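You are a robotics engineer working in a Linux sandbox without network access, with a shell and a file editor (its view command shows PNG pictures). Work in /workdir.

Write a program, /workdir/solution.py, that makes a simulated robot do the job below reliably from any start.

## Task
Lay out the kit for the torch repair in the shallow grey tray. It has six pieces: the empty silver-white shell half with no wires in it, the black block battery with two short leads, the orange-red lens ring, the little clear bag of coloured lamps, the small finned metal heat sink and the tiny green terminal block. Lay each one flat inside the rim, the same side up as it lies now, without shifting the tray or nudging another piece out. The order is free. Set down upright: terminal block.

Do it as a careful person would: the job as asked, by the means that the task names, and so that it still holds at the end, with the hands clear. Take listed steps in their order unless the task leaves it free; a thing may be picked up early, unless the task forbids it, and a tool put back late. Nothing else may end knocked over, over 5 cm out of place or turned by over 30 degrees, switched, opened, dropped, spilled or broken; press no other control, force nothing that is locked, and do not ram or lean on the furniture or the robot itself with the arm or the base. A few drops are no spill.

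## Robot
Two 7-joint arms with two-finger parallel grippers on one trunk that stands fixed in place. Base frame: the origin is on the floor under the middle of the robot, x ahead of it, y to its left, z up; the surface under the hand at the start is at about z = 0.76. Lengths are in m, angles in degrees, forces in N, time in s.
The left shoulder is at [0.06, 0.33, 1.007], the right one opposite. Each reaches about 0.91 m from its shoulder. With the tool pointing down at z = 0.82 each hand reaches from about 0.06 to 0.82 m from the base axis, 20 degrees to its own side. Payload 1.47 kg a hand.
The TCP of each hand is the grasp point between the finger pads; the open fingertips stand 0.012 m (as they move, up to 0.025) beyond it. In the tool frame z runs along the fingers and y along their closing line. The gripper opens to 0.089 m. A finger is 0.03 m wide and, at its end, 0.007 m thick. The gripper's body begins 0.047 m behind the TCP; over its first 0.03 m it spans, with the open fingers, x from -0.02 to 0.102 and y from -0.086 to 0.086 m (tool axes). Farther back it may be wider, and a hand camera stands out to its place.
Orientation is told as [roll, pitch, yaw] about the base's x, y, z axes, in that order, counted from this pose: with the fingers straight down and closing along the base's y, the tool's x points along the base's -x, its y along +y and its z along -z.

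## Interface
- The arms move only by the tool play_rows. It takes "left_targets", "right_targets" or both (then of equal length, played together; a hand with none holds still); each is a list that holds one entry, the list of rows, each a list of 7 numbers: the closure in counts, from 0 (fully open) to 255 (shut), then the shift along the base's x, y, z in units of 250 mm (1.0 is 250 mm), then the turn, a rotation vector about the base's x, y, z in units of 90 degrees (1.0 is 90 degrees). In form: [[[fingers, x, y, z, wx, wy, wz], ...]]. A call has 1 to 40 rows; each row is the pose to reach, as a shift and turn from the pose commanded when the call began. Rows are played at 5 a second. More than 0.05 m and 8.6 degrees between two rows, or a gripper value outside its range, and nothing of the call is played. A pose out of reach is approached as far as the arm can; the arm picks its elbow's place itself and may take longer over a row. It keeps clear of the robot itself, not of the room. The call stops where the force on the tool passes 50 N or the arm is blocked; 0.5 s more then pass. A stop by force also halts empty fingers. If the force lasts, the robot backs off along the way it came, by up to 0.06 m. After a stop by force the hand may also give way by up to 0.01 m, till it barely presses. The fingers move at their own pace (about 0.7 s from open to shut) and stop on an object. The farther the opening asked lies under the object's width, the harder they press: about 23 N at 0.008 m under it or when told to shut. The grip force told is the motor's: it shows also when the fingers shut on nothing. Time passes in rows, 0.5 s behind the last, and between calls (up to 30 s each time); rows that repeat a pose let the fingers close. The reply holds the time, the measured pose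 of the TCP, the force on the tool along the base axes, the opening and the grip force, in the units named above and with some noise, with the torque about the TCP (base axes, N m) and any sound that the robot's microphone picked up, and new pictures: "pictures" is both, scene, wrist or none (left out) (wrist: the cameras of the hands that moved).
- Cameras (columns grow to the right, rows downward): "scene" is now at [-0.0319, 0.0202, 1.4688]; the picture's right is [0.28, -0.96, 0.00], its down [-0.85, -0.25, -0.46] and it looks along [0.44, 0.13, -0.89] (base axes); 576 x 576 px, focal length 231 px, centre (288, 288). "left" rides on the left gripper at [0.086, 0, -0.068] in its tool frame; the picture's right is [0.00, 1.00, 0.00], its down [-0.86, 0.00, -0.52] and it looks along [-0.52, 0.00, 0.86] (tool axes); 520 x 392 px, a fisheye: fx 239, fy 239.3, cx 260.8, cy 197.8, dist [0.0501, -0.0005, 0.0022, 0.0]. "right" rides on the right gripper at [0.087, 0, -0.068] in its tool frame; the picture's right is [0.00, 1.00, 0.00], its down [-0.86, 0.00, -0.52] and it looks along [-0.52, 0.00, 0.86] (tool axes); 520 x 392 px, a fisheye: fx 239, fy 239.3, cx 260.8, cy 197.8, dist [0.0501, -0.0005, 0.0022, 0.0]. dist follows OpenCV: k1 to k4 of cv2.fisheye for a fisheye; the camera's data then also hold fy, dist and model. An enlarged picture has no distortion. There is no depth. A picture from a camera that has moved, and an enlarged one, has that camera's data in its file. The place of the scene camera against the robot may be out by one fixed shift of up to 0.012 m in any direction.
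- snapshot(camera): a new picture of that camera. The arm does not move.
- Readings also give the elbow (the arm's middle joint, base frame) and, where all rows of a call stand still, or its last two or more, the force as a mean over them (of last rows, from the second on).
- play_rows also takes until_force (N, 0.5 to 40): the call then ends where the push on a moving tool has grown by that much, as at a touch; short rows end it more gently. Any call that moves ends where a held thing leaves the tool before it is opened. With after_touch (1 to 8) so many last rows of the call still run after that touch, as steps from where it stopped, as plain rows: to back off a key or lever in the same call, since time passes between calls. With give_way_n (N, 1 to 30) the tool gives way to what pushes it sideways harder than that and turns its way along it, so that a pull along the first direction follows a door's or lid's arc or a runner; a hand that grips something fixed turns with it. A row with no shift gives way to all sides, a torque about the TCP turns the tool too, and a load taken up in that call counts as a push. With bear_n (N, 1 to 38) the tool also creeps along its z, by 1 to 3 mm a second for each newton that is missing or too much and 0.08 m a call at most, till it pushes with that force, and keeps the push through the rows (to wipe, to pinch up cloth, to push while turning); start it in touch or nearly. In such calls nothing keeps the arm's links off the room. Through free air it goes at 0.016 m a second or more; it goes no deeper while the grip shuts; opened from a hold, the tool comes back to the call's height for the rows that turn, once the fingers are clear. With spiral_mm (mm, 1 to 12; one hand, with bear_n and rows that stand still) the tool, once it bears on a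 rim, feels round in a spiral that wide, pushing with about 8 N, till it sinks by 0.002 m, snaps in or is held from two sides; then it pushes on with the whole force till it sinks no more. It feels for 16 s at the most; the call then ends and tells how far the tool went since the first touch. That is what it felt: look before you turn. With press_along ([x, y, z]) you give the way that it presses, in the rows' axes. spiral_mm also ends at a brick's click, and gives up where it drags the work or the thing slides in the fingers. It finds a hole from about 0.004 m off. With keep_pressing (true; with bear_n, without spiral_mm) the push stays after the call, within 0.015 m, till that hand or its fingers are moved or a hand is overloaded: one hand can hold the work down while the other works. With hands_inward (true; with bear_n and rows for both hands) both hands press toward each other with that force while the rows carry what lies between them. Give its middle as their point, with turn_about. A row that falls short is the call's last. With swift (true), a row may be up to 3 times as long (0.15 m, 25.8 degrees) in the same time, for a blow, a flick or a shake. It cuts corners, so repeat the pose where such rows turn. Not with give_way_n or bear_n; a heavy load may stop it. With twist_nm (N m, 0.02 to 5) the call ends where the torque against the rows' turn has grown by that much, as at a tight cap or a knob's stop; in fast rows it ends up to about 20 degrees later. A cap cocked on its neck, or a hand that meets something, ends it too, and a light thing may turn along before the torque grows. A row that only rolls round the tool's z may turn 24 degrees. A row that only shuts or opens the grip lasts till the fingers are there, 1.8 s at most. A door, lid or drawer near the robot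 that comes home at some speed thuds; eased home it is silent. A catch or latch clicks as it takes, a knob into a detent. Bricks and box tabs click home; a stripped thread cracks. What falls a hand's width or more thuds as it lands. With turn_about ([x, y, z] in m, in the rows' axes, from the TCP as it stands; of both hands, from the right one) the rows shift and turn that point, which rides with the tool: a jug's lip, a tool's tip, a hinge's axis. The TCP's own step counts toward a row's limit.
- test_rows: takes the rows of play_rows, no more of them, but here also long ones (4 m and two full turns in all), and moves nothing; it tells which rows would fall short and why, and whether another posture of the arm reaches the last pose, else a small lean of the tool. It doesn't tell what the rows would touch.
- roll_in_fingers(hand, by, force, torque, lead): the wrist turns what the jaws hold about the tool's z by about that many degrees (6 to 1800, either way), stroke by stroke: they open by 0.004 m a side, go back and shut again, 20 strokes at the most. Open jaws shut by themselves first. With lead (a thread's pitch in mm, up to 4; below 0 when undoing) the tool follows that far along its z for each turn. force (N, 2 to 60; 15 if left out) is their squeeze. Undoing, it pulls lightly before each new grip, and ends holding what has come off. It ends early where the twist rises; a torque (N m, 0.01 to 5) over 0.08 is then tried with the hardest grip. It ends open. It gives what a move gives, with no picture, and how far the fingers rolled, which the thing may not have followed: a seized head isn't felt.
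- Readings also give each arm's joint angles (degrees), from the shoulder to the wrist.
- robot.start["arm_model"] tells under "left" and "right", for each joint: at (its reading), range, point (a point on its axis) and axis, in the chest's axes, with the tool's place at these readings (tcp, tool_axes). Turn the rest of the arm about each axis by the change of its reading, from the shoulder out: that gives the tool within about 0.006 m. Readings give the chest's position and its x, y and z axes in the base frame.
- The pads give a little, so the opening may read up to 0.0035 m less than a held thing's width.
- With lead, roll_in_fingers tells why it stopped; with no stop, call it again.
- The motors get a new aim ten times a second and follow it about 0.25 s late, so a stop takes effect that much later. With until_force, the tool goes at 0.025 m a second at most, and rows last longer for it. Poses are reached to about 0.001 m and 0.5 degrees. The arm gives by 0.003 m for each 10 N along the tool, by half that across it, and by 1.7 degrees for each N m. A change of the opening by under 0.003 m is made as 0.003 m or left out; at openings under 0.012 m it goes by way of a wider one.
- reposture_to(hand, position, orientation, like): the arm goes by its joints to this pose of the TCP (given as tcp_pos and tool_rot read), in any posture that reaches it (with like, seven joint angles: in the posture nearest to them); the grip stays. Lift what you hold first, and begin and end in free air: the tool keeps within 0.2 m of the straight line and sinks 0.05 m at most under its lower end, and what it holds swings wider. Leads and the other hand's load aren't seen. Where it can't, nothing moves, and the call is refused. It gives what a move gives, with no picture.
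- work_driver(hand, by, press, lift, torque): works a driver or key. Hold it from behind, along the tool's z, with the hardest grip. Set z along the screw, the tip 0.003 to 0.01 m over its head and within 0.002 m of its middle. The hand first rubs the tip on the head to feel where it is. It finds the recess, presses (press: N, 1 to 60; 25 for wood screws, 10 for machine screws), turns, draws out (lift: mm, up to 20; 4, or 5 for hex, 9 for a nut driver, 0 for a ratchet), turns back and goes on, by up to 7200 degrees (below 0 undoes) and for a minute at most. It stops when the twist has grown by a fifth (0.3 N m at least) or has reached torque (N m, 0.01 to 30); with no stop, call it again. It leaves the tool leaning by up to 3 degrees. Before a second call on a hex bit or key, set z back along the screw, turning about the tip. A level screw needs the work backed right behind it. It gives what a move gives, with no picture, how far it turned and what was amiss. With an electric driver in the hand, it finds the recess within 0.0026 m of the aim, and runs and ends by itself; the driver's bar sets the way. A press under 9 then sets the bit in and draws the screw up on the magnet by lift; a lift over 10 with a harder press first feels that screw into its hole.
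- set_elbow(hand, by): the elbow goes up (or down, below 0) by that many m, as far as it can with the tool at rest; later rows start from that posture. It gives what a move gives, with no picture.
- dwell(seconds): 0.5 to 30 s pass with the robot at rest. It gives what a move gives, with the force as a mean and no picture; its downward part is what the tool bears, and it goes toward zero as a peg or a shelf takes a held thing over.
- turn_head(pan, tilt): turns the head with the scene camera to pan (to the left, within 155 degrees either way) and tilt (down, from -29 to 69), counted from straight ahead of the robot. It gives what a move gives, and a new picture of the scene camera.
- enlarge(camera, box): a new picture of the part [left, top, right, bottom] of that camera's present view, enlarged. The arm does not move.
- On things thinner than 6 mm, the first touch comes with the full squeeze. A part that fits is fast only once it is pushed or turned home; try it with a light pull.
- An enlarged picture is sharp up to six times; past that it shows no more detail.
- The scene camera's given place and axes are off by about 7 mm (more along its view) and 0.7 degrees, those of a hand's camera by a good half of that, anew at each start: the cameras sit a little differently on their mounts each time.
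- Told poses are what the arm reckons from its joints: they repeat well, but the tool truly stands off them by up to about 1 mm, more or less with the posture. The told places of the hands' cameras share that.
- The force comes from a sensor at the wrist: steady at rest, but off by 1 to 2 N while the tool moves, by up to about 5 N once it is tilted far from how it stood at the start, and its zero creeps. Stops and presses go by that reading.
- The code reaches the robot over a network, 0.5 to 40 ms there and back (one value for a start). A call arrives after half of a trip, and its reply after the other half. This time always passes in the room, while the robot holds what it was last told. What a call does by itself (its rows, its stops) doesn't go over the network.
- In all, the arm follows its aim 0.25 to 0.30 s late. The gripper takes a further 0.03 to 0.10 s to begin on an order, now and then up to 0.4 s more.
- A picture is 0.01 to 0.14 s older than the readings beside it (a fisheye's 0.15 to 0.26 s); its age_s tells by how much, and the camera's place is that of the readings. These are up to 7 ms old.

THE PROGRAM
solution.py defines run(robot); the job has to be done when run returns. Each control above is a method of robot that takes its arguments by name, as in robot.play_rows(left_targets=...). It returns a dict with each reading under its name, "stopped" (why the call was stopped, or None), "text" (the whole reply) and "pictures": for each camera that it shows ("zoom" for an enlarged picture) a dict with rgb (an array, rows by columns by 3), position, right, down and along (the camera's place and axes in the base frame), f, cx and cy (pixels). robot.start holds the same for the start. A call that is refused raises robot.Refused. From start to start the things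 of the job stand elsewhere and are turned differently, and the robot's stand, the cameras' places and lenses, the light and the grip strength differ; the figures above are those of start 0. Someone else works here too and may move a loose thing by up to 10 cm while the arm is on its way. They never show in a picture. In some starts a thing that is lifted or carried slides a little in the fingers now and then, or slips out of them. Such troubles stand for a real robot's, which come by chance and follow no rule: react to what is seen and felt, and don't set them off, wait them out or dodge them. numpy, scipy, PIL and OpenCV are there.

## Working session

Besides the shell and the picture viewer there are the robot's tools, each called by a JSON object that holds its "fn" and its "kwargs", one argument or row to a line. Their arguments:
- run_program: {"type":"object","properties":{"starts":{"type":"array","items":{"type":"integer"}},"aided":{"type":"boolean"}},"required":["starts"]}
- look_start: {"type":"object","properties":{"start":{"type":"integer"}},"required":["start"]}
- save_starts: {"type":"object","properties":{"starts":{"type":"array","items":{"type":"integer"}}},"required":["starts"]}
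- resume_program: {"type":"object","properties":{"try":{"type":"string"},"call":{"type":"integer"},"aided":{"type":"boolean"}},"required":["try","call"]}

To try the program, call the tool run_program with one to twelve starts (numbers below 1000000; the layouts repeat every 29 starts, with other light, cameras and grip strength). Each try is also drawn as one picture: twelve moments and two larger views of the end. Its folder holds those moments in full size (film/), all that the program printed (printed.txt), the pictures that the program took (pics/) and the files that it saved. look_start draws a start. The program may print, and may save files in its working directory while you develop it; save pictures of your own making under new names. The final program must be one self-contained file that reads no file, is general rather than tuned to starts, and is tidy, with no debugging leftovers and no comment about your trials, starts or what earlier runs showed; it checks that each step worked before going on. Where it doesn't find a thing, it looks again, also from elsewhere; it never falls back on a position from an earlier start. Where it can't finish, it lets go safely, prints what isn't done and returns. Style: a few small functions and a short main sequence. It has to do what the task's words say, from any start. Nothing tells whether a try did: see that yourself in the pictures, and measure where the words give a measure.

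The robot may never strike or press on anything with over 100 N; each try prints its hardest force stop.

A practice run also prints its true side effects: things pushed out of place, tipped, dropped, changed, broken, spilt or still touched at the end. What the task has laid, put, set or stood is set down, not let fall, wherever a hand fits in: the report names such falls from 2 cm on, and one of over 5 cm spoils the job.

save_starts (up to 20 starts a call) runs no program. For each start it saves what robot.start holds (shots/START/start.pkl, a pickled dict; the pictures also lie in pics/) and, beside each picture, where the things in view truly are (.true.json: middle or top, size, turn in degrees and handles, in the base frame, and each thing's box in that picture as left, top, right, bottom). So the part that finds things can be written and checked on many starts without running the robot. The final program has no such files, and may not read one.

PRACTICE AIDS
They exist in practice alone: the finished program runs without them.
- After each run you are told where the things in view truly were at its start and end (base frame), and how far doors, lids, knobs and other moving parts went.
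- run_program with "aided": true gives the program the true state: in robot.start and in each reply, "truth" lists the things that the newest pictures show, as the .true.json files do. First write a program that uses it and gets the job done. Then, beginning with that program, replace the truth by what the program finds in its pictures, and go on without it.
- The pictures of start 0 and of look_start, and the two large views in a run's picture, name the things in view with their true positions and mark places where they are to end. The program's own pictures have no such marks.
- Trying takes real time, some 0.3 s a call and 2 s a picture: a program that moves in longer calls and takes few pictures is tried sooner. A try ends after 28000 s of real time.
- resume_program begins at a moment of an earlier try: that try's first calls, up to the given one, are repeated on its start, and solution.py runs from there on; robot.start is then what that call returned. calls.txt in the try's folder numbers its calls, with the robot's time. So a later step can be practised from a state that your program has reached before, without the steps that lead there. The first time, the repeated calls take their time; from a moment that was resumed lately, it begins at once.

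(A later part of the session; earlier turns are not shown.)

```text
truly, at the end (base frame, m): lens ring middle [0.315, 0.055, 0.769], turned -139.0 degrees; parts tray top [0.351, 0.106, 0.764], turned 23.0 degrees; upper torch shell middle [0.315, 0.131, 0.775], turned 23.0 degrees; torch battery middle [0.383, 0.077, 0.774], turned -67.0 degrees; small parts bag middle [0.419, 0.099, 0.77], turned 23.0 degrees; used heat sink middle [0.39, 0.174, 0.77], turned -157.0 degrees; terminal block middle [0.402, 0.144, 0.77], turned -67.0 degrees; torch tail cap middle [0.57, 0.57, 0.844], turned -90.0 degrees; pocket torch switch middle [0.555, 0.57, 0.802], slid to -0.0 (shut 0.0, open 0.006); pocket torch middle [0.57, 0.57, 0.798], turned -90.0 degrees; screw jar lid middle [0.66, -0.77, 0.979], turned -90.0 degrees; screw jar middle [0.66, -0.77, 0.939], turned -90.0 degrees; red probe lead middle [0.557, -0.448, 0.766]; cell tester sliding contact middle [0.59, 0.745, 0.79], slid to 0.0 (shut 0.0, open 0.012); treble knob middle [0.549, 0.402, 0.771], turned to 50.0 degrees (shut -135.0, open 135.0); cell tester middle [0.61, 0.705, 0.776], turned -90.0 degrees
truly, parts that move: volume knob turns from 0 (shut) to 270 (open) degrees: 70 at the start, 70 to 70 on the way, 70 at the end; bass knob turns from -135 (shut) to 135 (open) degrees: -0 at the start, -0 to -0 on the way, -0 at the end; red clip jaw turns from 0 (shut) to 14 (open) degrees: -0 at the start, -0 to -0 on the way, -0 at the end; pocket torch switch slides from 0 (shut) to 6 (open) mm: -0 at the start, -0 to -0 on the way, -0 at the end; cell tester sliding contact slides from 0 (shut) to 12 (open) mm: 0 at the start, 0 to 0 on the way, 0 at the end; treble knob turns from -135 (shut) to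 135 (open) degrees: 50 at the start, 50 to 50 on the way, 50 at the end; small black clip jaw turns from 0 (shut) to 14 (open) degrees: -0 at the start, -0 to -0 on the way, -0 at the end; torch slide switch slides from 0 (shut) to 4 (open) mm: 0 at the start, 0 to 0 on the way, 0 at the end

start 4: the program ran to its end; ended at 153 s after 139 calls; force stops 0; side effects: none; picture: runs/008_start4/film.png
truly, at the start (base frame, m): lens ring middle [0.73, 0.037, 0.765], turned -90.0 degrees; parts tray top [0.282, 0.102, 0.764], turned 179.0 degrees; upper torch shell middle [0.44, 0.494, 0.771], turned 115.0 degrees; torch battery middle [0.406, -0.183, 0.77], turned -139.0 degrees; small parts bag middle [0.248, -0.271, 0.766], turned -53.0 degrees; used heat sink middle [0.252, -0.123, 0.766], turned 84.0 degrees; terminal block middle [0.277, -0.212, 0.766], turned 132.0 degrees; stylus middle [0.52, -0.1, 0.764], turned 75.0 degrees; block battery middle [0.505, -0.279, 0.768], turned 82.0 degrees; circuit board middle [0.605, -0.195, 0.767], turned -84.0 degrees; torch reflector middle [0.611, 0.043, 0.777], turned -58.0 degrees; volume knob middle [0.558, 0.314, 0.771], turned to 70.0 degrees (shut 0.0, open 270.0); bass knob middle [0.554, 0.333, 0.771], turned to -0.0 degrees (shut -135.0, open 135.0); red probe middle [0.562, -0.316, 0.765], turned 90.0 degrees; treble knob middle [0.549, 0.352, 0.771], turned to 50.0 degrees (shut -135.0, open 135.0); phone middle [0.601, 0.237, 0.764], turned -78.0 degrees
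truly, at the end (base frame, m): lens ring middle [0.336, 0.138, 0.769], turned -168.0 degrees; parts tray top [0.283, 0.103, 0.764], turned 179.0 degrees; upper torch shell middle [0.309, 0.066, 0.775], turned 179.0 degrees; torch battery middle [0.285, 0.125, 0.774], turned -91.0 degrees; small parts bag middle [0.265, -0.361, 0.766], turned -52.0 degrees; used heat sink middle [0.22, 0.056, 0.77], turned -1.0 degrees; terminal block middle [0.22, 0.09, 0.77], turned 89.0 degrees; torch tail cap middle [0.57, 0.52, 0.844], turned -90.0 degrees; pocket torch switch middle [0.555, 0.52, 0.802], slid to -0.0 (shut 0.0, open 0.006); pocket torch middle [0.57, 0.52, 0.798], turned -90.0 degrees; red probe lead middle [0.558, -0.498, 0.766]; cell tester sliding contact middle [0.59, 0.695, 0.79], slid to 0.0 (shut 0.0, open 0.012); sponge middle [0.37, 0.9, 0.776]; screw jar lid middle [0.66, -0.82, 0.979], turned -90.0 degrees; cell tester middle [0.61, 0.655, 0.776], turned -90.0 degrees; rechargeable cell middle [0.555, 0.792, 0.771], turned -91.0 degrees
truly, parts that move: volume knob turns from 0 (shut) to 270 (open) degrees: 70 at the start, 70 to 70 on the way, 70 at the end; bass knob turns from -135 (shut) to 135 (open) degrees: -0 at the start, -0 to -0 on the way, -0 at the end; treble knob turns from -135 (shut) to 135 (open) degrees: 50 at the start, 50 to 50 on the way, 50 at the end; red clip jaw turns from 0 (shut) to 14 (open) degrees: -0 at the start, -0 to -0 on the way, -0 at the end; pocket torch switch slides from 0 (shut) to 6 (open) mm: -0 at the start, -0 to -0 on the way, -0 at the end; cell tester sliding contact slides from 0 (shut) to 12 (open) mm: 0 at the start, 0 to 0 on the way, 0 at the end; torch slide switch slides from 0 (shut) to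 4 (open) mm: 0 at the start, 0 to 0 on the way, 0 at the end

start 5: the program crashed; ended at 128 s after 120 calls; force stops 0; side effects: none; picture: runs/008_start5/film.png
truly, at the start (base frame, m): lens ring middle [0.73, -0.013, 0.765], turned -90.0 degrees; parts tray top [0.321, -0.044, 0.764], turned 1.0 degrees; upper torch shell middle [0.299, 0.154, 0.771], turned 111.0 degrees; torch battery middle [0.474, -0.168, 0.77], turned -90.0 degrees; small parts bag middle [0.242, -0.199, 0.766], turned -37.0 degrees; used heat sink middle [0.378, -0.192, 0.766], turned -165.0 degrees; terminal block middle [0.473, -0.241, 0.766], turned -56.0 degrees; torch reflector middle [0.611, -0.007, 0.777], turned -58.0 degrees; red clip jaw middle [0.63, 0.071, 0.767], turned to -0.0 degrees (shut 0.0, open 14.0); phone middle [0.601, 0.186, 0.764], turned -78.0 degrees; parts tray middle [0.321, -0.044, 0.772], turned 1.0 degrees; volume knob middle [0.558, 0.264, 0.771], turned to 70.0 degrees (shut 0.0, open 270.0); torch switch board middle [0.67, 0.038, 0.773], turned -146.0 degrees; bass knob middle [0.554, 0.283, 0.771], turned to -0.0 degrees (shut -135.0, open 135.0); block battery middle [0.505, -0.329, 0.768], turned 82.0 degrees; lower torch shell middle [0.675, 0.038, 0.769], turned -141.0 degrees
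truly, at the end (base frame, m): lens ring middle [0.271, -0.078, 0.769], turned -152.0 degrees; parts tray top [0.322, -0.044, 0.764], turned 1.0 degrees; upper torch shell middle [0.287, -0.012, 0.775], turned -178.0 degrees; torch battery middle [0.34, -0.083, 0.774], turned -89.0 degrees; small parts bag middle [0.297, -0.278, 0.766], turned -38.0 degrees; used heat sink middle [0.378, -0.192, 0.766], turned -165.0 degrees; terminal block middle [0.473, -0.241, 0.766], turned -56.0 degrees; torch tail cap middle [0.57, 0.47, 0.844], turned -90.0 degrees; glass fuse middle [0.506, -0.41, 0.763], turned -75.0 degrees; red probe lead middle [0.557, -0.548, 0.766]; pocket torch switch middle [0.555, 0.47, 0.802], slid to -0.0 (shut 0.0, open 0.006); sponge middle [0.37, 0.85, 0.776]; cell tester sliding contact middle [0.59, 0.645, 0.79], slid to 0.0 (shut 0.0, open 0.012); block battery middle [0.505, -0.329, 0.768], turned 82.0 degrees; pocket torch middle [0.57, 0.47, 0.798], turned -90.0 degrees; rechargeable cell middle [0.555, 0.742, 0.771], turned -91.0 degrees
truly, parts that move: red clip jaw turns from 0 (shut) to 14 (open) degrees: -0 at the start, -0 to -0 on the way, -0 at the end; volume knob turns from 0 (shut) to 270 (open) degrees: 70 at the start, 70 to 70 on the way, 70 at the end; bass knob turns from -135 (shut) to 135 (open) degrees: -0 at the start, -0 to -0 on the way, -0 at the end; pocket torch switch slides from 0 (shut) to 6 (open) mm: -0 at the start, -0 to -0 on the way, -0 at the end; cell tester sliding contact slides from 0 (shut) to 12 (open) mm: 0 at the start, 0 to 0 on the way, 0 at the end; treble knob turns from -135 (shut) to 135 (open) degrees: 50 at the start, 50 to 50 on the way, 50 at the end; large black clip jaw turns from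 0 (shut) to 14 (open) degrees: -0 at the start, -0 to -0 on the way, -0 at the end; torch slide switch slides from 0 (shut) to 4 (open) mm: 0 at the start, 0 to 0 on the way, 0 at the end
                                                                                                                                                                                                                                                                                                                                                                                                                                                                                                                                                                                                                                                                                                                                                                                                                                                                                                                                                                                                                                                                                                                                                                                                                                                                                                                                                                                                                                                                                                                                                                                                                                                                                                                                                                                                                                                                                                                                                                                                                                                                           
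Traceback (most recent call last):
  File "solution.py", line 155, in run
    if do(robot,name,arms): break
       ~~^^^^^^^^^^^^^^^^^
  File "solution.py", line 118, in do
    a,xy,y,y2,lean=plan(name,arms,trp())
    ^^^^^^^^^^^^^^
TypeError: cannot unpack non-iterable NoneType object

start 6: the program ran to its end; ended at 134 s after 126 calls; force stops 0; side effects: none; picture: runs/008_start6/film.png
truly, at the start (base frame, m): lens ring middle [0.73, 0.087, 0.765], turned -90.0 degrees; parts tray top [0.289, 0.09, 0.764], turned -176.0 degrees; upper torch shell middle [0.433, 0.548, 0.771], turned 107.0 degrees; torch battery middle [0.288, -0.193, 0.77], turned -114.0 degrees; small parts bag middle [0.393, -0.247, 0.766], turned 35.0 degrees; used heat sink middle [0.251, -0.065, 0.766], turned 14.0 degrees; terminal block middle [0.251, -0.14, 0.766], turned 4.0 degrees; volume knob middle [0.558, 0.364, 0.771], turned to 70.0 degrees (shut 0.0, open 270.0); bass knob middle [0.554, 0.383, 0.771], turned to -0.0 degrees (shut -135.0, open 135.0); treble knob middle [0.549, 0.402, 0.771], turned to 50.0 degrees (shut -135.0, open 135.0); phone middle [0.601, 0.286, 0.764], turned -78.0 degrees; amplifier middle [0.607, 0.395, 0.77], turned 102.0 degrees; block battery middle [0.505, -0.229, 0.768], turned 82.0 degrees; stylus middle [0.52, -0.051, 0.764], turned 75.0 degrees; torch tail cap middle [0.57, 0.57, 0.844], turned -90.0 degrees; circuit board middle [0.605, -0.145, 0.767], turned -84.0 degrees
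truly, at the end (base frame, m): lens ring middle [0.339, 0.125, 0.769], turned -157.0 degrees; parts tray top [0.29, 0.089, 0.764], turned -176.0 degrees; upper torch shell middle [0.316, 0.053, 0.775], turned -176.0 degrees; torch battery middle [0.29, 0.112, 0.774], turned -86.0 degrees; small parts bag middle [0.228, 0.116, 0.77], turned 4.0 degrees; used heat sink middle [0.231, 0.036, 0.77], turned 4.0 degrees; terminal block middle [0.229, 0.069, 0.77], turned -86.0 degrees; torch tail cap middle [0.57, 0.57, 0.844], turned -90.0 degrees; pocket torch switch middle [0.555, 0.57, 0.802], slid to -0.0 (shut 0.0, open 0.006); pocket torch middle [0.57, 0.57, 0.798], turned -90.0 degrees; screw jar lid middle [0.66, -0.77, 0.979], turned -90.0 degrees; screw jar middle [0.66, -0.77, 0.939], turned -90.0 degrees; red probe lead middle [0.557, -0.448, 0.766]; cell tester sliding contact middle [0.59, 0.745, 0.79], slid to 0.0 (shut 0.0, open 0.012); treble knob middle [0.549, 0.402, 0.771], turned to 50.0 degrees (shut -135.0, open 135.0); cell tester middle [0.61, 0.705, 0.776], turned -90.0 degrees
truly, parts that move: volume knob turns from 0 (shut) to 270 (open) degrees: 70 at the start, 70 to 70 on the way, 70 at the end; bass knob turns from -135 (shut) to 135 (open) degrees: -0 at the start, -0 to -0 on the way, -0 at the end; treble knob turns from -135 (shut) to 135 (open) degrees: 50 at the start, 50 to 50 on the way, 50 at the end; pocket torch switch slides from 0 (shut) to 6 (open) mm: -0 at the start, -0 to -0 on the way, -0 at the end; cell tester sliding contact slides from 0 (shut) to 12 (open) mm: 0 at the start, 0 to 0 on the way, 0 at the end; large black clip jaw turns from 0 (shut) to 14 (open) degrees: -0 at the start, -0 to -0 on the way, -0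 at the end; torch slide switch slides from 0 (shut) to 4 (open) mm: 0 at the start, 0 to 0 on the way, 0 at the end; red clip jaw turns from 0 (shut) to 14 (open) degrees: -0 at the start, -0 to -0 on the way, -0 at the end

start 7: the program ran to its end; ended at 143 s after 139 calls; force stops 0; side effects: none; picture: runs/008_start7/film.png
truly, at the start (base frame, m): lens ring middle [0.73, 0.037, 0.765], turned -90.0 degrees; parts tray top [0.313, 0.076, 0.764], turned 147.0 degrees; upper torch shell middle [0.31, 0.253, 0.771], turned 168.0 degrees; torch battery middle [0.292, -0.217, 0.77], turned -88.0 degrees; small parts bag middle [0.413, -0.105, 0.766], turned 35.0 degrees; used heat sink middle [0.353, -0.218, 0.766], turned 131.0 degrees; terminal block middle [0.324, -0.287, 0.766], turned 170.0 degrees; block battery middle [0.505, -0.279, 0.768], turned 82.0 degrees; red probe middle [0.562, -0.316, 0.765], turned 90.0 degrees; glass fuse middle [0.506, -0.36, 0.763], turned -75.0 degrees; black probe middle [0.612, -0.316, 0.766], turned 90.0 degrees; circuit board middle [0.605, -0.195, 0.767], turned -84.0 degrees; parts tray middle [0.313, 0.076, 0.772], turned 147.0 degrees; black probe lead middle [0.643, -0.416, 0.766]; stylus middle [0.52, -0.101, 0.764], turned 75.0 degrees; phone middle [0.601, 0.236, 0.764], turned -78.0 degrees
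truly, at the end (base frame, m): lens ring middle [0.784, 0.026, 0.765], turned -90.0 degrees; parts tray top [0.314, 0.076, 0.764], turned 147.0 degrees; upper torch shell middle [0.315, 0.033, 0.775], turned 147.0 degrees; torch battery middle [0.327, 0.096, 0.774], turned -123.0 degrees; small parts bag middle [0.281, 0.138, 0.77], turned -33.0 degrees; used heat sink middle [0.235, 0.069, 0.77], turned 147.0 degrees; terminal block middle [0.254, 0.098, 0.77], turned -123.0 degrees; torch tail cap middle [0.57, 0.52, 0.844], turned -90.0 degrees; pocket torch switch middle [0.555, 0.52, 0.802], slid to -0.0 (shut 0.0, open 0.006); pocket torch middle [0.57, 0.52, 0.798], turned -90.0 degrees; red probe lead middle [0.557, -0.498, 0.766]; cell tester sliding contact middle [0.59, 0.695, 0.79], slid to 0.0 (shut 0.0, open 0.012); sponge middle [0.37, 0.9, 0.776]; screw jar lid middle [0.66, -0.82, 0.979], turned -90.0 degrees; cell tester middle [0.61, 0.655, 0.776], turned -90.0 degrees; rechargeable cell middle [0.555, 0.792, 0.771], turned -91.0 degrees
truly, parts that move: pocket torch switch slides from 0 (shut) to 6 (open) mm: -0 at the start, -0 to -0 on the way, -0 at the end; cell tester sliding contact slides from 0 (shut) to 12 (open) mm: 0 at the start, 0 to 0 on the way, 0 at the end; volume knob turns from 0 (shut) to 270 (open) degrees: 70 at the start, 70 to 70 on the way, 70 at the end; bass knob turns from -135 (shut) to 135 (open) degrees: -0 at the start, -0 to -0 on the way, -0 at the end; treble knob turns from -135 (shut) to 135 (open) degrees: 50 at the start, 50 to 50 on the way, 50 at the end; phone power button slides from 0 (shut) to 0 (open) mm: -0 at the start, -0 to -0 on the way, -0 at the end; red clip jaw turns from 0 (shut) to 14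 (open) degrees: -0 at the start, -0 to -0 on the way, -0 at the end; large black clip jaw turns from 0 (shut) to 14 (open) degrees: -0 at the start, -0 to -0 on the way, -0 at the end

start 8: the program crashed; ended at 11 s after 14 calls; force stops 0; side effects: none; picture: runs/008_start8/film.png
truly, at the start (base frame, m): lens ring middle [0.73, 0.037, 0.765], turned -90.0 degrees; parts tray top [0.386, 0.035, 0.764], turned -84.0 degrees; upper torch shell middle [0.333, 0.417, 0.771], turned 67.0 degrees; torch battery middle [0.36, -0.246, 0.77], turned 147.0 degrees; small parts bag middle [0.348, -0.133, 0.766], turned -73.0 degrees; used heat sink middle [0.23, -0.108, 0.766], turned 21.0 degrees; terminal block middle [0.358, -0.32, 0.766], turned -102.0 degrees; block battery middle [0.505, -0.279, 0.768], turned 82.0 degrees; red probe middle [0.562, -0.316, 0.765], turned 90.0 degrees; glass fuse middle [0.506, -0.36, 0.763], turned -75.0 degrees; black probe middle [0.612, -0.316, 0.766], turned 90.0 degrees; circuit board middle [0.605, -0.195, 0.767], turned -84.0 degrees; black probe lead middle [0.644, -0.416, 0.766]; black probe plug middle [0.661, -0.475, 0.797], turned -90.0 degrees; red probe lead middle [0.558, -0.498, 0.766]; red probe plug middle [0.661, -0.505, 0.797], turned -90.0 degrees
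truly, at the end (base frame, m): lens ring middle [0.73, 0.037, 0.765], turned -90.0 degrees; parts tray top [0.386, 0.035, 0.764], turned -84.0 degrees; upper torch shell middle [0.333, 0.417, 0.771], turned 67.0 degrees; torch battery middle [0.36, -0.246, 0.77], turned 147.0 degrees; small parts bag middle [0.348, -0.133, 0.766], turned -73.0 degrees; used heat sink middle [0.23, -0.108, 0.766], turned 21.0 degrees; terminal block middle [0.358, -0.32, 0.766], turned -102.0 degrees; torch tail cap middle [0.57, 0.52, 0.844], turned -90.0 degrees; pocket torch switch middle [0.555, 0.52, 0.802], slid to -0.0 (shut 0.0, open 0.006); pocket torch middle [0.57, 0.52, 0.798], turned -90.0 degrees; red probe lead middle [0.558, -0.498, 0.766]; cell tester sliding contact middle [0.59, 0.695, 0.79], slid to 0.0 (shut 0.0, open 0.012); sponge middle [0.37, 0.9, 0.776]; screw jar lid middle [0.66, -0.82, 0.979], turned -90.0 degrees; cell tester middle [0.61, 0.655, 0.776], turned -90.0 degrees; rechargeable cell middle [0.555, 0.792, 0.771], turned -91.0 degrees
truly, parts that move: pocket torch switch slides from 0 (shut) to 6 (open) mm: -0 at the start, -0 to -0 on the way, -0 at the end; cell tester sliding contact slides from 0 (shut) to 12 (open) mm: 0 at the start, 0 to 0 on the way, 0 at the end
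                                                                                                                                                                                                                                                                                                                                                                                                                                                                                                                                                                                                                                                                                                                                                                                                                                                                                                                                                                                                                                                                                                                                                                                                                                                                                                                                                                                                                                                                                                                                                                                                                                                                                                                                                                                                                                                                                                                                                                                                            
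Traceback (most recent call last):
  File "solution.py", line 155, in run
    if do(robot,name,arms): break
       ~~^^^^^^^^^^^^^^^^^
  File "solution.py", line 117, in do
    show(name)
    ~~~~^^^^^^
  File "solution.py", line 105, in show
    t=TRUTH[name]; tr=TRUTH['parts tray']
                      ~~~~~^^^^^^^^^^^^^^
KeyError: 'parts tray'

start 9: the program ran to its end; ended at 136 s after 126 calls; force stops 0; side effects: none; picture: runs/008_start9/film.png
truly, at the start (base frame, m): lens ring middle [0.73, 0.037, 0.765], turned -90.0 degrees; parts tray top [0.339, 0.061, 0.764], turned 121.0 degrees; upper torch shell middle [0.302, 0.466, 0.771], turned -98.0 degrees; torch battery middle [0.391, -0.221, 0.77], turned 91.0 degrees; small parts bag middle [0.279, -0.287, 0.766], turned 81.0 degrees; used heat sink middle [0.47, -0.122, 0.766], turned -15.0 degrees; terminal block middle [0.263, -0.146, 0.766], turned 81.0 degrees; block battery middle [0.505, -0.279, 0.768], turned 82.0 degrees; stylus middle [0.52, -0.101, 0.764], turned 75.0 degrees; circuit board middle [0.605, -0.195, 0.767], turned -84.0 degrees; parts tray middle [0.339, 0.061, 0.772], turned 121.0 degrees; glass fuse middle [0.506, -0.36, 0.763], turned -75.0 degrees; red probe middle [0.562, -0.316, 0.765], turned 90.0 degrees; volume knob middle [0.558, 0.314, 0.771], turned to 70.0 degrees (shut 0.0, open 270.0); phone middle [0.601, 0.236, 0.764], turned -78.0 degrees; bass knob middle [0.554, 0.333, 0.771], turned to -0.0 degrees (shut -135.0, open 135.0)
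truly, at the end (base frame, m): lens ring middle [0.395, 0.032, 0.769], turned -36.0 degrees; parts tray top [0.338, 0.06, 0.764], turned 121.0 degrees; upper torch shell middle [0.329, 0.014, 0.775], turned -59.0 degrees; torch battery middle [0.362, 0.095, 0.774], turned 31.0 degrees; small parts bag middle [0.335, 0.129, 0.77], turned 121.0 degrees; used heat sink middle [0.264, 0.088, 0.77], turned -59.0 degrees; terminal block middle [0.295, 0.107, 0.77], turned 31.0 degrees; torch tail cap middle [0.57, 0.52, 0.844], turned -90.0 degrees; pocket torch switch middle [0.555, 0.52, 0.802], slid to -0.0 (shut 0.0, open 0.006); pocket torch middle [0.57, 0.52, 0.798], turned -90.0 degrees; red probe lead middle [0.557, -0.498, 0.766]; cell tester sliding contact middle [0.59, 0.695, 0.79], slid to 0.0 (shut 0.0, open 0.012); screw jar lid middle [0.66, -0.82, 0.979], turned -90.0 degrees; sponge middle [0.37, 0.9, 0.776]; cell tester middle [0.61, 0.655, 0.776], turned -90.0 degrees; rechargeable cell middle [0.555, 0.792, 0.771], turned -91.0 degrees
truly, parts that move: volume knob turns from 0 (shut) to 270 (open) degrees: 70 at the start, 70 to 70 on the way, 70 at the end; bass knob turns from -135 (shut) to 135 (open) degrees: -0 at the start, -0 to -0 on the way, -0 at the end; pocket torch switch slides from 0 (shut) to 6 (open) mm: -0 at the start, -0 to -0 on the way, -0 at the end; cell tester sliding contact slides from 0 (shut) to 12 (open) mm: 0 at the start, 0 to 0 on the way, 0 at the end; treble knob turns from -135 (shut) to 135 (open) degrees: 50 at the start, 50 to 50 on the way, 50 at the end; red clip jaw turns from 0 (shut) to 14 (open) degrees: -0 at the start, -0 to -0 on the way, -0 at the end; phone power button slides from 0 (shut) to 0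 (open) mm: -0 at the start, -0 to -0 on the way, -0 at the end; phone volume up button slides from 0 (shut) to 0 (open) mm: -0 at the start, -0 to -0 on the way, -0 at the end

start 10: the program ran to its end; ended at 140 s after 126 calls; force stops 0; side effects: none; picture: runs/008_start10/film.png
truly, at the start (base frame, m): lens ring middle [0.78, 0.037, 0.765], turned -90.0 degrees; parts tray top [0.339, 0.033, 0.764], turned 76.0 degrees; upper torch shell middle [0.459, 0.406, 0.771], turned -18.0 degrees; torch battery middle [0.412, -0.152, 0.77], turned -94.0 degrees; small parts bag middle [0.478, -0.303, 0.766], turned -139.0 degrees; used heat sink middle [0.38, -0.259, 0.766], turned 175.0 degrees; terminal block middle [0.374, -0.299, 0.766], turned 115.0 degrees; parts tray middle [0.339, 0.033, 0.772], turned 76.0 degrees; block battery middle [0.555, -0.279, 0.768], turned 82.0 degrees; volume knob middle [0.608, 0.314, 0.771], turned to 70.0 degrees (shut 0.0, open 270.0); stylus middle [0.57, -0.101, 0.764], turned 75.0 degrees; phone middle [0.651, 0.236, 0.764], turned -78.0 degrees; bass knob middle [0.604, 0.333, 0.771], turned to -0.0 degrees (shut -135.0, open 135.0); treble knob middle [0.599, 0.352, 0.771], turned to 50.0 degrees (shut -135.0, open 135.0); torch reflector middle [0.661, 0.043, 0.777], turned -58.0 degrees; red clip jaw middle [0.68, 0.121, 0.767], turned to -0.0 degrees (shut 0.0, open 14.0)
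truly, at the end (base frame, m): lens ring middle [0.358, -0.026, 0.769], turned -83.0 degrees; parts tray top [0.339, 0.033, 0.764], turned 76.0 degrees; upper torch shell middle [0.3, 0.007, 0.775], turned -103.0 degrees; torch battery middle [0.38, 0.041, 0.774], turned -14.0 degrees; small parts bag middle [0.387, 0.083, 0.77], turned -104.0 degrees; used heat sink middle [0.307, 0.105, 0.77], turned -104.0 degrees; terminal block middle [0.341, 0.097, 0.77], turned 166.0 degrees; torch tail cap middle [0.62, 0.52, 0.844], turned -90.0 degrees; pocket torch switch middle [0.605, 0.52, 0.802], slid to -0.0 (shut 0.0, open 0.006); pocket torch middle [0.62, 0.52, 0.798], turned -90.0 degrees; sponge middle [0.42, 0.9, 0.776]
truly, parts that move: volume knob turns from 0 (shut) to 270 (open) degrees: 70 at the start, 70 to 70 on the way, 70 at the end; bass knob turns from -135 (shut) to 135 (open) degrees: -0 at the start, -0 to -0 on the way, -0 at the end; treble knob turns from -135 (shut) to 135 (open) degrees: 50 at the start, 50 to 50 on the way, 50 at the end; red clip jaw turns from 0 (shut) to 14 (open) degrees: -0 at the start, -0 to -0 on the way, -0 at the end; pocket torch switch slides from 0 (shut) to 6 (open) mm: -0 at the start, -0 to -0 on the way, -0 at the end; cell tester sliding contact slides from 0 (shut) to 12 (open) mm: 0 at the start, 0 to 0 on the way, 0 at the end; small black clip jaw turns from 0 (shut) to 14 (open) degrees: -0 at the start, -0 to -0 on the way, -0 at the end; torch slide switch slides from 0 (shut) to 4 (open) mm: 0 at the start, 0 to 0 on the way, 0 at the end

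start 11: the program crashed; ended at 65 s after 66 calls; force stops 0; side effects: none; picture: runs/008_start11/film.png
truly, at the start (base frame, m): lens ring middle [0.73, -0.013, 0.765], turned -90.0 degrees; parts tray top [0.44, 0.01, 0.764], turned -90.0 degrees; upper torch shell middle [0.281, 0.14, 0.771], turned 72.0 degrees; torch battery middle [0.443, -0.234, 0.77], turned 95.0 degrees; small parts bag middle [0.39, -0.141, 0.766], turned -125.0 degrees; used heat sink middle [0.269, -0.293, 0.766], turned 56.0 degrees; terminal block middle [0.38, -0.407, 0.766], turned 60.0 degrees; block battery middle [0.505, -0.329, 0.768], turned 82.0 degrees; glass fuse middle [0.506, -0.41, 0.763], turned -75.0 degrees; red probe middle [0.562, -0.366, 0.765], turned 90.0 degrees; parts tray middle [0.44, 0.01, 0.772], turned -90.0 degrees; torch reflector middle [0.611, -0.007, 0.777], turned -58.0 degrees; red clip jaw middle [0.63, 0.071, 0.767], turned to -0.0 degrees (shut 0.0, open 14.0); circuit board middle [0.605, -0.245, 0.767], turned -84.0 degrees; stylus middle [0.52, -0.151, 0.764], turned 75.0 degrees; black probe middle [0.612, -0.366, 0.766], turned 90.0 degrees
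truly, at the end (base frame, m): lens ring middle [0.408, 0.061, 0.769], turned -63.0 degrees; parts tray top [0.441, 0.01, 0.764], turned -90.0 degrees; upper torch shell middle [0.474, 0.044, 0.775], turned 90.0 degrees; torch battery middle [0.443, -0.234, 0.77], turned 95.0 degrees; small parts bag middle [0.39, -0.141, 0.766], turned -125.0 degrees; used heat sink middle [0.269, -0.293, 0.766], turned 56.0 degrees; terminal block middle [0.38, -0.407, 0.766], turned 60.0 degrees; glass fuse middle [0.506, -0.41, 0.763], turned -75.0 degrees; torch tail cap middle [0.57, 0.47, 0.844], turned -90.0 degrees; red probe lead middle [0.557, -0.548, 0.766]; pocket torch switch middle [0.555, 0.47, 0.802], slid to -0.0 (shut 0.0, open 0.006); sponge middle [0.37, 0.85, 0.776]; block battery middle [0.505, -0.329, 0.768], turned 82.0 degrees; cell tester sliding contact middle [0.59, 0.645, 0.79], slid to 0.0 (shut 0.0, open 0.012); red probe middle [0.562, -0.366, 0.765], turned 90.0 degrees; pocket torch middle [0.57, 0.47, 0.798], turned -90.0 degrees
truly, parts that move: red clip jaw turns from 0 (shut) to 14 (open) degrees: -0 at the start, -0 to -0 on the way, -0 at the end; pocket torch switch slides from 0 (shut) to 6 (open) mm: -0 at the start, -0 to -0 on the way, -0 at the end; cell tester sliding contact slides from 0 (shut) to 12 (open) mm: 0 at the start, 0 to 0 on the way, 0 at the end; volume knob turns from 0 (shut) to 270 (open) degrees: 70 at the start, 70 to 70 on the way, 70 at the end; bass knob turns from -135 (shut) to 135 (open) degrees: -0 at the start, -0 to -0 on the way, -0 at the end; treble knob turns from -135 (shut) to 135 (open) degrees: 50 at the start, 50 to 50 on the way, 50 at the end; phone power button slides from 0 (shut) to 0 (open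) mm: -0 at the start, -0 to -0 on the way, -0 at the end; small black clip jaw turns from 0 (shut) to 14 (open) degrees: -0 at the start, -0 to -0 on the way, -0 at the end
                                                                                                                                                                                                                                                                                                                                                                                                                                                                                                                                                                                                                                                                                                                                                                                                                                                                                                                                                                                                                                                                                                                                                                                                                                                                                                                                                                                                                                                                                                                                                                                                                                                                                                                                                                                                                                                                                                                                                                                                                                                                           
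Traceback (most recent call last):
  File "solution.py", line 155, in run
    if do(robot,name,arms): break
       ~~^^^^^^^^^^^^^^^^^
  File "solution.py", line 118, in do
    a,xy,y,y2,lean=plan(name,arms,trp())
    ^^^^^^^^^^^^^^
TypeError: cannot unpack non-iterable NoneType object

start 12: the program crashed; ended at 11 s after 14 calls; force stops 0; side effects: none; picture: runs/008_start12/film.png
truly, at the start (base frame, m): lens ring middle [0.73, 0.037, 0.765], turned -90.0 degrees; parts tray top [0.44, 0.06, 0.764], turned -90.0 degrees; upper torch shell middle [0.262, 0.275, 0.771], turned 169.0 degrees; torch battery middle [0.306, -0.024, 0.77], turned 137.0 degrees; small parts bag middle [0.317, 0.083, 0.766], turned -22.0 degrees; used heat sink middle [0.463, -0.119, 0.766], turned -122.0 degrees; terminal block middle [0.402, -0.208, 0.766], turned 7.0 degrees; black probe middle [0.612, -0.316, 0.766], turned 90.0 degrees; red probe middle [0.562, -0.316, 0.765], turned 90.0 degrees; circuit board middle [0.605, -0.195, 0.767], turned -84.0 degrees; block battery middle [0.505, -0.279, 0.768], turned 82.0 degrees; volume knob middle [0.558, 0.314, 0.771], turned to 70.0 degrees (shut 0.0, open 270.0); bass knob middle [0.554, 0.333, 0.771], turned to -0.0 degrees (shut -135.0, open 135.0); treble knob middle [0.549, 0.352, 0.771], turned to 50.0 degrees (shut -135.0, open 135.0); glass fuse middle [0.506, -0.36, 0.763], turned -75.0 degrees; phone middle [0.601, 0.236, 0.764], turned -78.0 degrees
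truly, at the end (base frame, m): lens ring middle [0.73, 0.037, 0.765], turned -90.0 degrees; parts tray top [0.44, 0.06, 0.764], turned -90.0 degrees; upper torch shell middle [0.262, 0.275, 0.771], turned 169.0 degrees; torch battery middle [0.306, -0.024, 0.77], turned 137.0 degrees; small parts bag middle [0.317, 0.083, 0.766], turned -22.0 degrees; used heat sink middle [0.463, -0.119, 0.766], turned -122.0 degrees; terminal block middle [0.402, -0.208, 0.766], turned 7.0 degrees; torch tail cap middle [0.57, 0.52, 0.844], turned -90.0 degrees; pocket torch switch middle [0.555, 0.52, 0.802], slid to -0.0 (shut 0.0, open 0.006); pocket torch middle [0.57, 0.52, 0.798], turned -90.0 degrees; red probe lead middle [0.557, -0.498, 0.766]; cell tester sliding contact middle [0.59, 0.695, 0.79], slid to 0.0 (shut 0.0, open 0.012); sponge middle [0.37, 0.9, 0.776]; cell tester middle [0.61, 0.655, 0.776], turned -90.0 degrees; rechargeable cell middle [0.555, 0.792, 0.771], turned -91.0 degrees; screw jar middle [0.66, -0.82, 0.939], turned -90.0 degrees
truly, parts that move: volume knob turns from 0 (shut) to 270 (open) degrees: 70 at the start, 70 to 70 on the way, 70 at the end; bass knob turns from -135 (shut) to 135 (open) degrees: -0 at the start, -0 to -0 on the way, -0 at the end; treble knob turns from -135 (shut) to 135 (open) degrees: 50 at the start, 50 to 50 on the way, 50 at the end; pocket torch switch slides from 0 (shut) to 6 (open) mm: -0 at the start, -0 to -0 on the way, -0 at the end; cell tester sliding contact slides from 0 (shut) to 12 (open) mm: 0 at the start, 0 to 0 on the way, 0 at the end
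                                                                                                                                                                                                                                                                                                                                                                                                                                                                                                                                                                                                                                                                                                                                                                                                                                                                                                                                                                                                                                                                                                                                                                                                                                                                                                                                                                                                                                                                                                                                                                                                                                                                                                                                                                                                                                                                                                                                                                                                            
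Traceback (most recent call last):
  File "solution.py", line 155, in run
    if do(robot,name,arms): break
       ~~^^^^^^^^^^^^^^^^^
  File "solution.py", line 117, in do
    show(name)
    ~~~~^^^^^^
  File "solution.py", line 105, in show
    t=TRUTH[name]; tr=TRUTH['parts tray']
                      ~~~~~^^^^^^^^^^^^^^
KeyError: 'parts tray'
```

```bash
cd /workdir; for s in 3 4 5 7 11; do echo "=== $s"; grep -nE "MOVED|LOST|test |leaves|left the|slip" runs/008_start$s/printed.txt | cut -c1-250; done; echo; awk '/^small parts bag/,/^torch battery/' runs/008_start4/printed.txt | cut -c1-150 | grep -E "TRUTH|hover|near|shut|down|MOVED|lift"; echo;  awk '/^lens ring/,/^small parts/' runs/008_start7/printed.txt | cut -c1-150 | grep -E "TRUTH|hover|near|shut|down|MOVED|lift"
```

```text
=== 3
6:  MOVED
9:  MOVED
73:    right lift:torch battery [   0.3398   -0.1007    0.8214 -115.        0.    ] err [-0.0008 -0.0004  0.0004 -0.2     0.2   ] w 0.0112 0.1 [0.1, -0.3, 0.3] [44.6, -5.6, -5.4, 150.4, -0.6, 35.1, -25.1] el 1.3041 88.5 stopped in row 3 (right hand):
75:  LOST time_s: 88.5
96:stopped in row 3 (right hand): the held thing left the tool; the commanded pose is now the measured one
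125:    right lift:used heat sink [  0.436   -0.201    0.8214 -46.       0.    ] err [-0.0002 -0.0003 -0.0003  0.3    -0.2   ] w 0.0141 0.0 [0.1, -0.3, 0.0] [27.5, 0.8, -8.5, 143.2, 0.0, 35.9, -115.3] el 1.2989 115.9 stopped in row 3 (right hand): th
127:  LOST time_s: 115.9
148:stopped in row 3 (right hand): the held thing left the tool; the commanded pose is now the measured one
=== 4
69:    right carry [  0.2755   0.1331   0.8214 -91.       0.    ] err [  0.0813  -0.1886  -0.0005 -29.8     -0.2   ] w 0.013 0.0 [0.4, 0.5, 0.4] [105.4, 4.7, -62.2, 141.4, 6.4, 36.7, -21.1] el 1.2971 89.3 stopped in row 5 (right hand): the held thing
70:  LOST time_s: 89.3
91:stopped in row 5 (right hand): the held thing left the tool; the commanded pose is now the measured one
=== 5
26:   test right hand would fall short: row 1, 2, 3, 4, 5, 6 (row 1: joint 1, 7 at its end (1 is at the shoulder); short by 0.672 m and 43.0 degrees; another posture of the arm reaches the last pose)
48:   test right hand would fall short: row 1, 2, 3, 4, 5, 6 (row 1: the arm would meet the robot's body; short by 0.281 m and 10.0 degrees; another posture of the arm reaches the last pose)
49:   test right hand would fall short: row 1, 2, 3, 4, 5, 6, 7 (row 1: the arm would meet the robot's body; short by 0.281 m and 10.0 degrees; another posture of the arm reaches the last pose)
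51:   test left hand would fall short: row 2, 3, 4, 5 (row 2: the arm would meet the other arm; short by 0.025 m and 3.0 degrees; another posture of the arm reaches the last pose)
53:   test left hand would fall short: row 2, 3, 4, 5, 6, 7 (row 2: the arm would meet the other arm; short by 0.025 m and 3.0 degrees; another posture of the arm reaches the last pose)
75:   test right hand would fall short: row 1, 2, 3, 4, 5, 6 (row 1: the arm would meet the robot's body; short by 0.397 m and 23.0 degrees; another posture of the arm reaches the last pose)
76:   test right hand would fall short: row 1, 2, 3, 4, 5, 6, 7 (row 1: joint 1, 7 at its end (1 is at the shoulder); short by 0.212 m and 77.0 degrees; another posture of the arm reaches the last pose)
77:   test right hand would fall short: row 1, 2, 3, 4, 5, 6, 7 (row 1: the arm would meet the robot's body; short by 0.397 m and 23.0 degrees; another posture of the arm reaches the last pose)
78:   test right hand would fall short: row 1, 2, 3, 4, 5, 6, 7, 8, 9 (row 1: joint 1, 7 at its end (1 is at the shoulder); short by 0.212 m and 77.0 degrees; another posture of the arm reaches the last pose)
100:   test right hand would fall short: row 1, 2, 3, 4, 5, 6 (row 1: the arm would meet the robot's body; short by 0.228 m and 24.0 degrees; another posture of the arm reaches the last pose)
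101:   test right hand would fall short: row 1, 2, 3, 4, 5, 6, 7 (row 1: joint 1, 7 at its end (1 is at the shoulder); short by 0.187 m and 69.0 degrees; another posture of the arm reaches the last pose)
102:   test right hand would fall short: row 1, 2, 3, 4, 5, 6, 7, 8 (row 1: the arm would meet the robot's body; short by 0.228 m and 24.0 degrees; another posture of the arm reaches the last pose)
103:   test right hand would fall short: row 1, 2, 3, 4, 5, 6, 7, 8 (row 1: joint 1, 7 at its end (1 is at the shoulder); short by 0.187 m and 69.0 degrees; another posture of the arm reaches the last pose)
105:   test left hand would fall short: row 1, 2, 3 (row 1: the arm would meet the other arm; short by 0.079 m and 5.0 degrees; another posture of the arm reaches the last pose)
107:   test left hand would fall short: row 1, 2, 3, 4 (row 1: the arm would meet the other arm; short by 0.079 m and 5.0 degrees; another posture of the arm reaches the last pose)
=== 7
14:    left carry [  0.3194   0.0307   0.8204 147.       0.    ] err [-0.0054  0.2172 -0.0003 21.1     0.4   ] w 0.0308 0.1 [0.2, 0.0, 0.3] [2.9, -26.3, 17.9, 168.3, 13.1, 37.2, -3.3] el 1.292 21.4 stopped in row 1 (left hand): the held thing left th
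15:  LOST time_s: 21.4
36:stopped in row 1 (left hand): the held thing left the tool; the commanded pose is now the measured one
=== 11
26:   test right hand would fall short: row 1, 2, 3, 4, 5, 6 (row 1: joint 1, 7 at its end (1 is at the shoulder); short by 0.669 m and 44.0 degrees; another posture of the arm reaches the last pose)
48:   test right hand would fall short: row 1, 2, 3, 4 (row 1: joint 2, 7 at its end (1 is at the shoulder); short by 0.127 m and 24.0 degrees; another posture of the arm reaches the last pose)
49:   test right hand would fall short: row 1, 2, 3, 4, 5, 6, 7 (row 1: joint 1, 7 at its end (1 is at the shoulder); short by 0.206 m and 50.0 degrees; another posture of the arm reaches the last pose)
50:   test right hand would fall short: row 1, 2, 3, 4, 5, 6, 7 (row 1: joint 2, 7 at its end (1 is at the shoulder); short by 0.127 m and 24.0 degrees; another posture of the arm reaches the last pose)
51:   test right hand would fall short: row 1, 2, 3, 4, 5, 6, 7, 8, 9 (row 1: joint 1, 7 at its end (1 is at the shoulder); short by 0.206 m and 50.0 degrees; another posture of the arm reaches the last pose)
53:   test left hand would fall short: row 1 (row 1: the arm would meet the other arm; short by 0.012 m and 0.0 degrees; another posture of the arm reaches the last pose)
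55:   test left hand would fall short: row 1 (row 1: the arm would meet the other arm; short by 0.012 m and 0.0 degrees; another posture of the arm reaches the last pose)

  TRUTH small parts bag [0.248, -0.271, 0.766] -53.0 0 [0.76, 0.772] in tray [0.0285 0.3726] tray [0.283, 0.101, 0.772] 179.0
    right hover [   0.248    -0.271     0.8448 -143.        0.    ] err [ 0.      0.     -0.0006  0.     -0.5   ] w 0.0889 0.0 [0.3, -0.2, -0.1] [2.2,
    right near:small parts bag [   0.248    -0.271     0.8033 -143.        0.    ] err [-0.0003  0.0009  0.0009  0.4     0.6   ] w 0.0482 0.0 [0.0, -0
  TRUTH small parts bag [0.265, -0.361, 0.766] -52.0 0 [0.76, 0.772] in tray [0.0099 0.4622] tray [0.283, 0.101, 0.772] 179.0
    right down [   0.248    -0.271     0.7803 -143.        0.    ] err [0.0005 0.     0.003  0.     0.1   ] w 0.0482 0.1 [0.2, 0.3, 1.2] [64.8, -69.2,
    right shut:small parts bag [   0.248    -0.271     0.7858 -143.       -0.2   ] err [ 0.0001 -0.0001 -0.0001  0.     -0.1   ] w 0.0263 0.0 [0.6, -0
  TRUTH small parts bag [0.265, -0.361, 0.766] -52.0 0 [0.76, 0.772] in tray [0.0099 0.4622] tray [0.283, 0.101, 0.772] 179.0
    right lift:small parts bag [   0.248    -0.271     0.8213 -143.        0.    ] err [-0.0002 -0.0001  0.0001  0.     -0.1   ] w 0.0263 0.0 [0.4, 0.
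  TRUTH small parts bag [0.265, -0.361, 0.766] -52.0 0 [0.76, 0.772] in tray [0.0099 0.4622] tray [0.283, 0.101, 0.772] 179.0
  TRUTH small parts bag [0.265, -0.361, 0.766] -52.0 0 [0.76, 0.772] in tray [0.0099 0.4622] tray [0.283, 0.101, 0.772] 179.0
  TRUTH small parts bag [0.265, -0.361, 0.766] -52.0 0 [0.76, 0.772] in tray [0.0099 0.4632] tray [0.283, 0.102, 0.772] 179.0

  TRUTH lens ring [0.73, 0.037, 0.765] -90.0 0 [0.76, 0.771] in tray [-0.371  -0.1944] tray [0.313, 0.076, 0.772] 147.0
    left hover [  0.7322   0.036    0.8457 156.3796  12.6388] err [ 0.     -0.0002 -0.0002 -0.3796 -0.1388] w 0.0888 0.0 [0.0, 0.1, 0.1] [13.6, 53.4, 
    left near:lens ring [  0.7327   0.0358   0.802  156.3796  12.6388] err [ 0.0007  0.0002 -0.0009  0.2204  0.0612] w 0.064 0.0 [-0.1, -0.2, 0.0] [13
  TRUTH lens ring [0.784, 0.026, 0.765] -90.0 0 [0.76, 0.771] in tray [-0.4222 -0.2146] tray [0.313, 0.076, 0.772] 147.0
    left down [  0.7327   0.0358   0.78   156.3796  12.6388] err [-0.     -0.0001  0.0033  0.3204  0.0612] w 0.064 0.3 [0.2, -0.3, 0.8] [13.9, 58.2, 1
    left shut:lens ring [  0.7321   0.0358   0.7871 156.2     12.7   ] err [ 0.     -0.0001  0.      0.      0.    ] w 0.042 0.1 [0.0, -0.2, 0.4] [13.
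  TRUTH lens ring [0.784, 0.026, 0.765] -90.0 0 [0.76, 0.771] in tray [-0.4222 -0.2146] tray [0.313, 0.076, 0.772] 147.0
    left lift:lens ring [  0.732    0.0361   0.8348 156.3796  12.6388] err [-0.0005  0.0002  0.     -0.1796  0.0612] w 0.042 0.1 [0.2, 0.1, 0.2] [13.4
  TRUTH lens ring [0.784, 0.026, 0.765] -90.0 0 [0.76, 0.771] in tray [-0.4222 -0.2146] tray [0.313, 0.076, 0.772] 147.0
  TRUTH lens ring [0.784, 0.026, 0.765] -90.0 0 [0.76, 0.771] in tray [-0.4222 -0.2146] tray [0.313, 0.076, 0.772] 147.0
  TRUTH lens ring [0.784, 0.026, 0.765] -90.0 0 [0.76, 0.771] in tray [-0.4222 -0.2146] tray [0.313, 0.076, 0.772] 147.0
```

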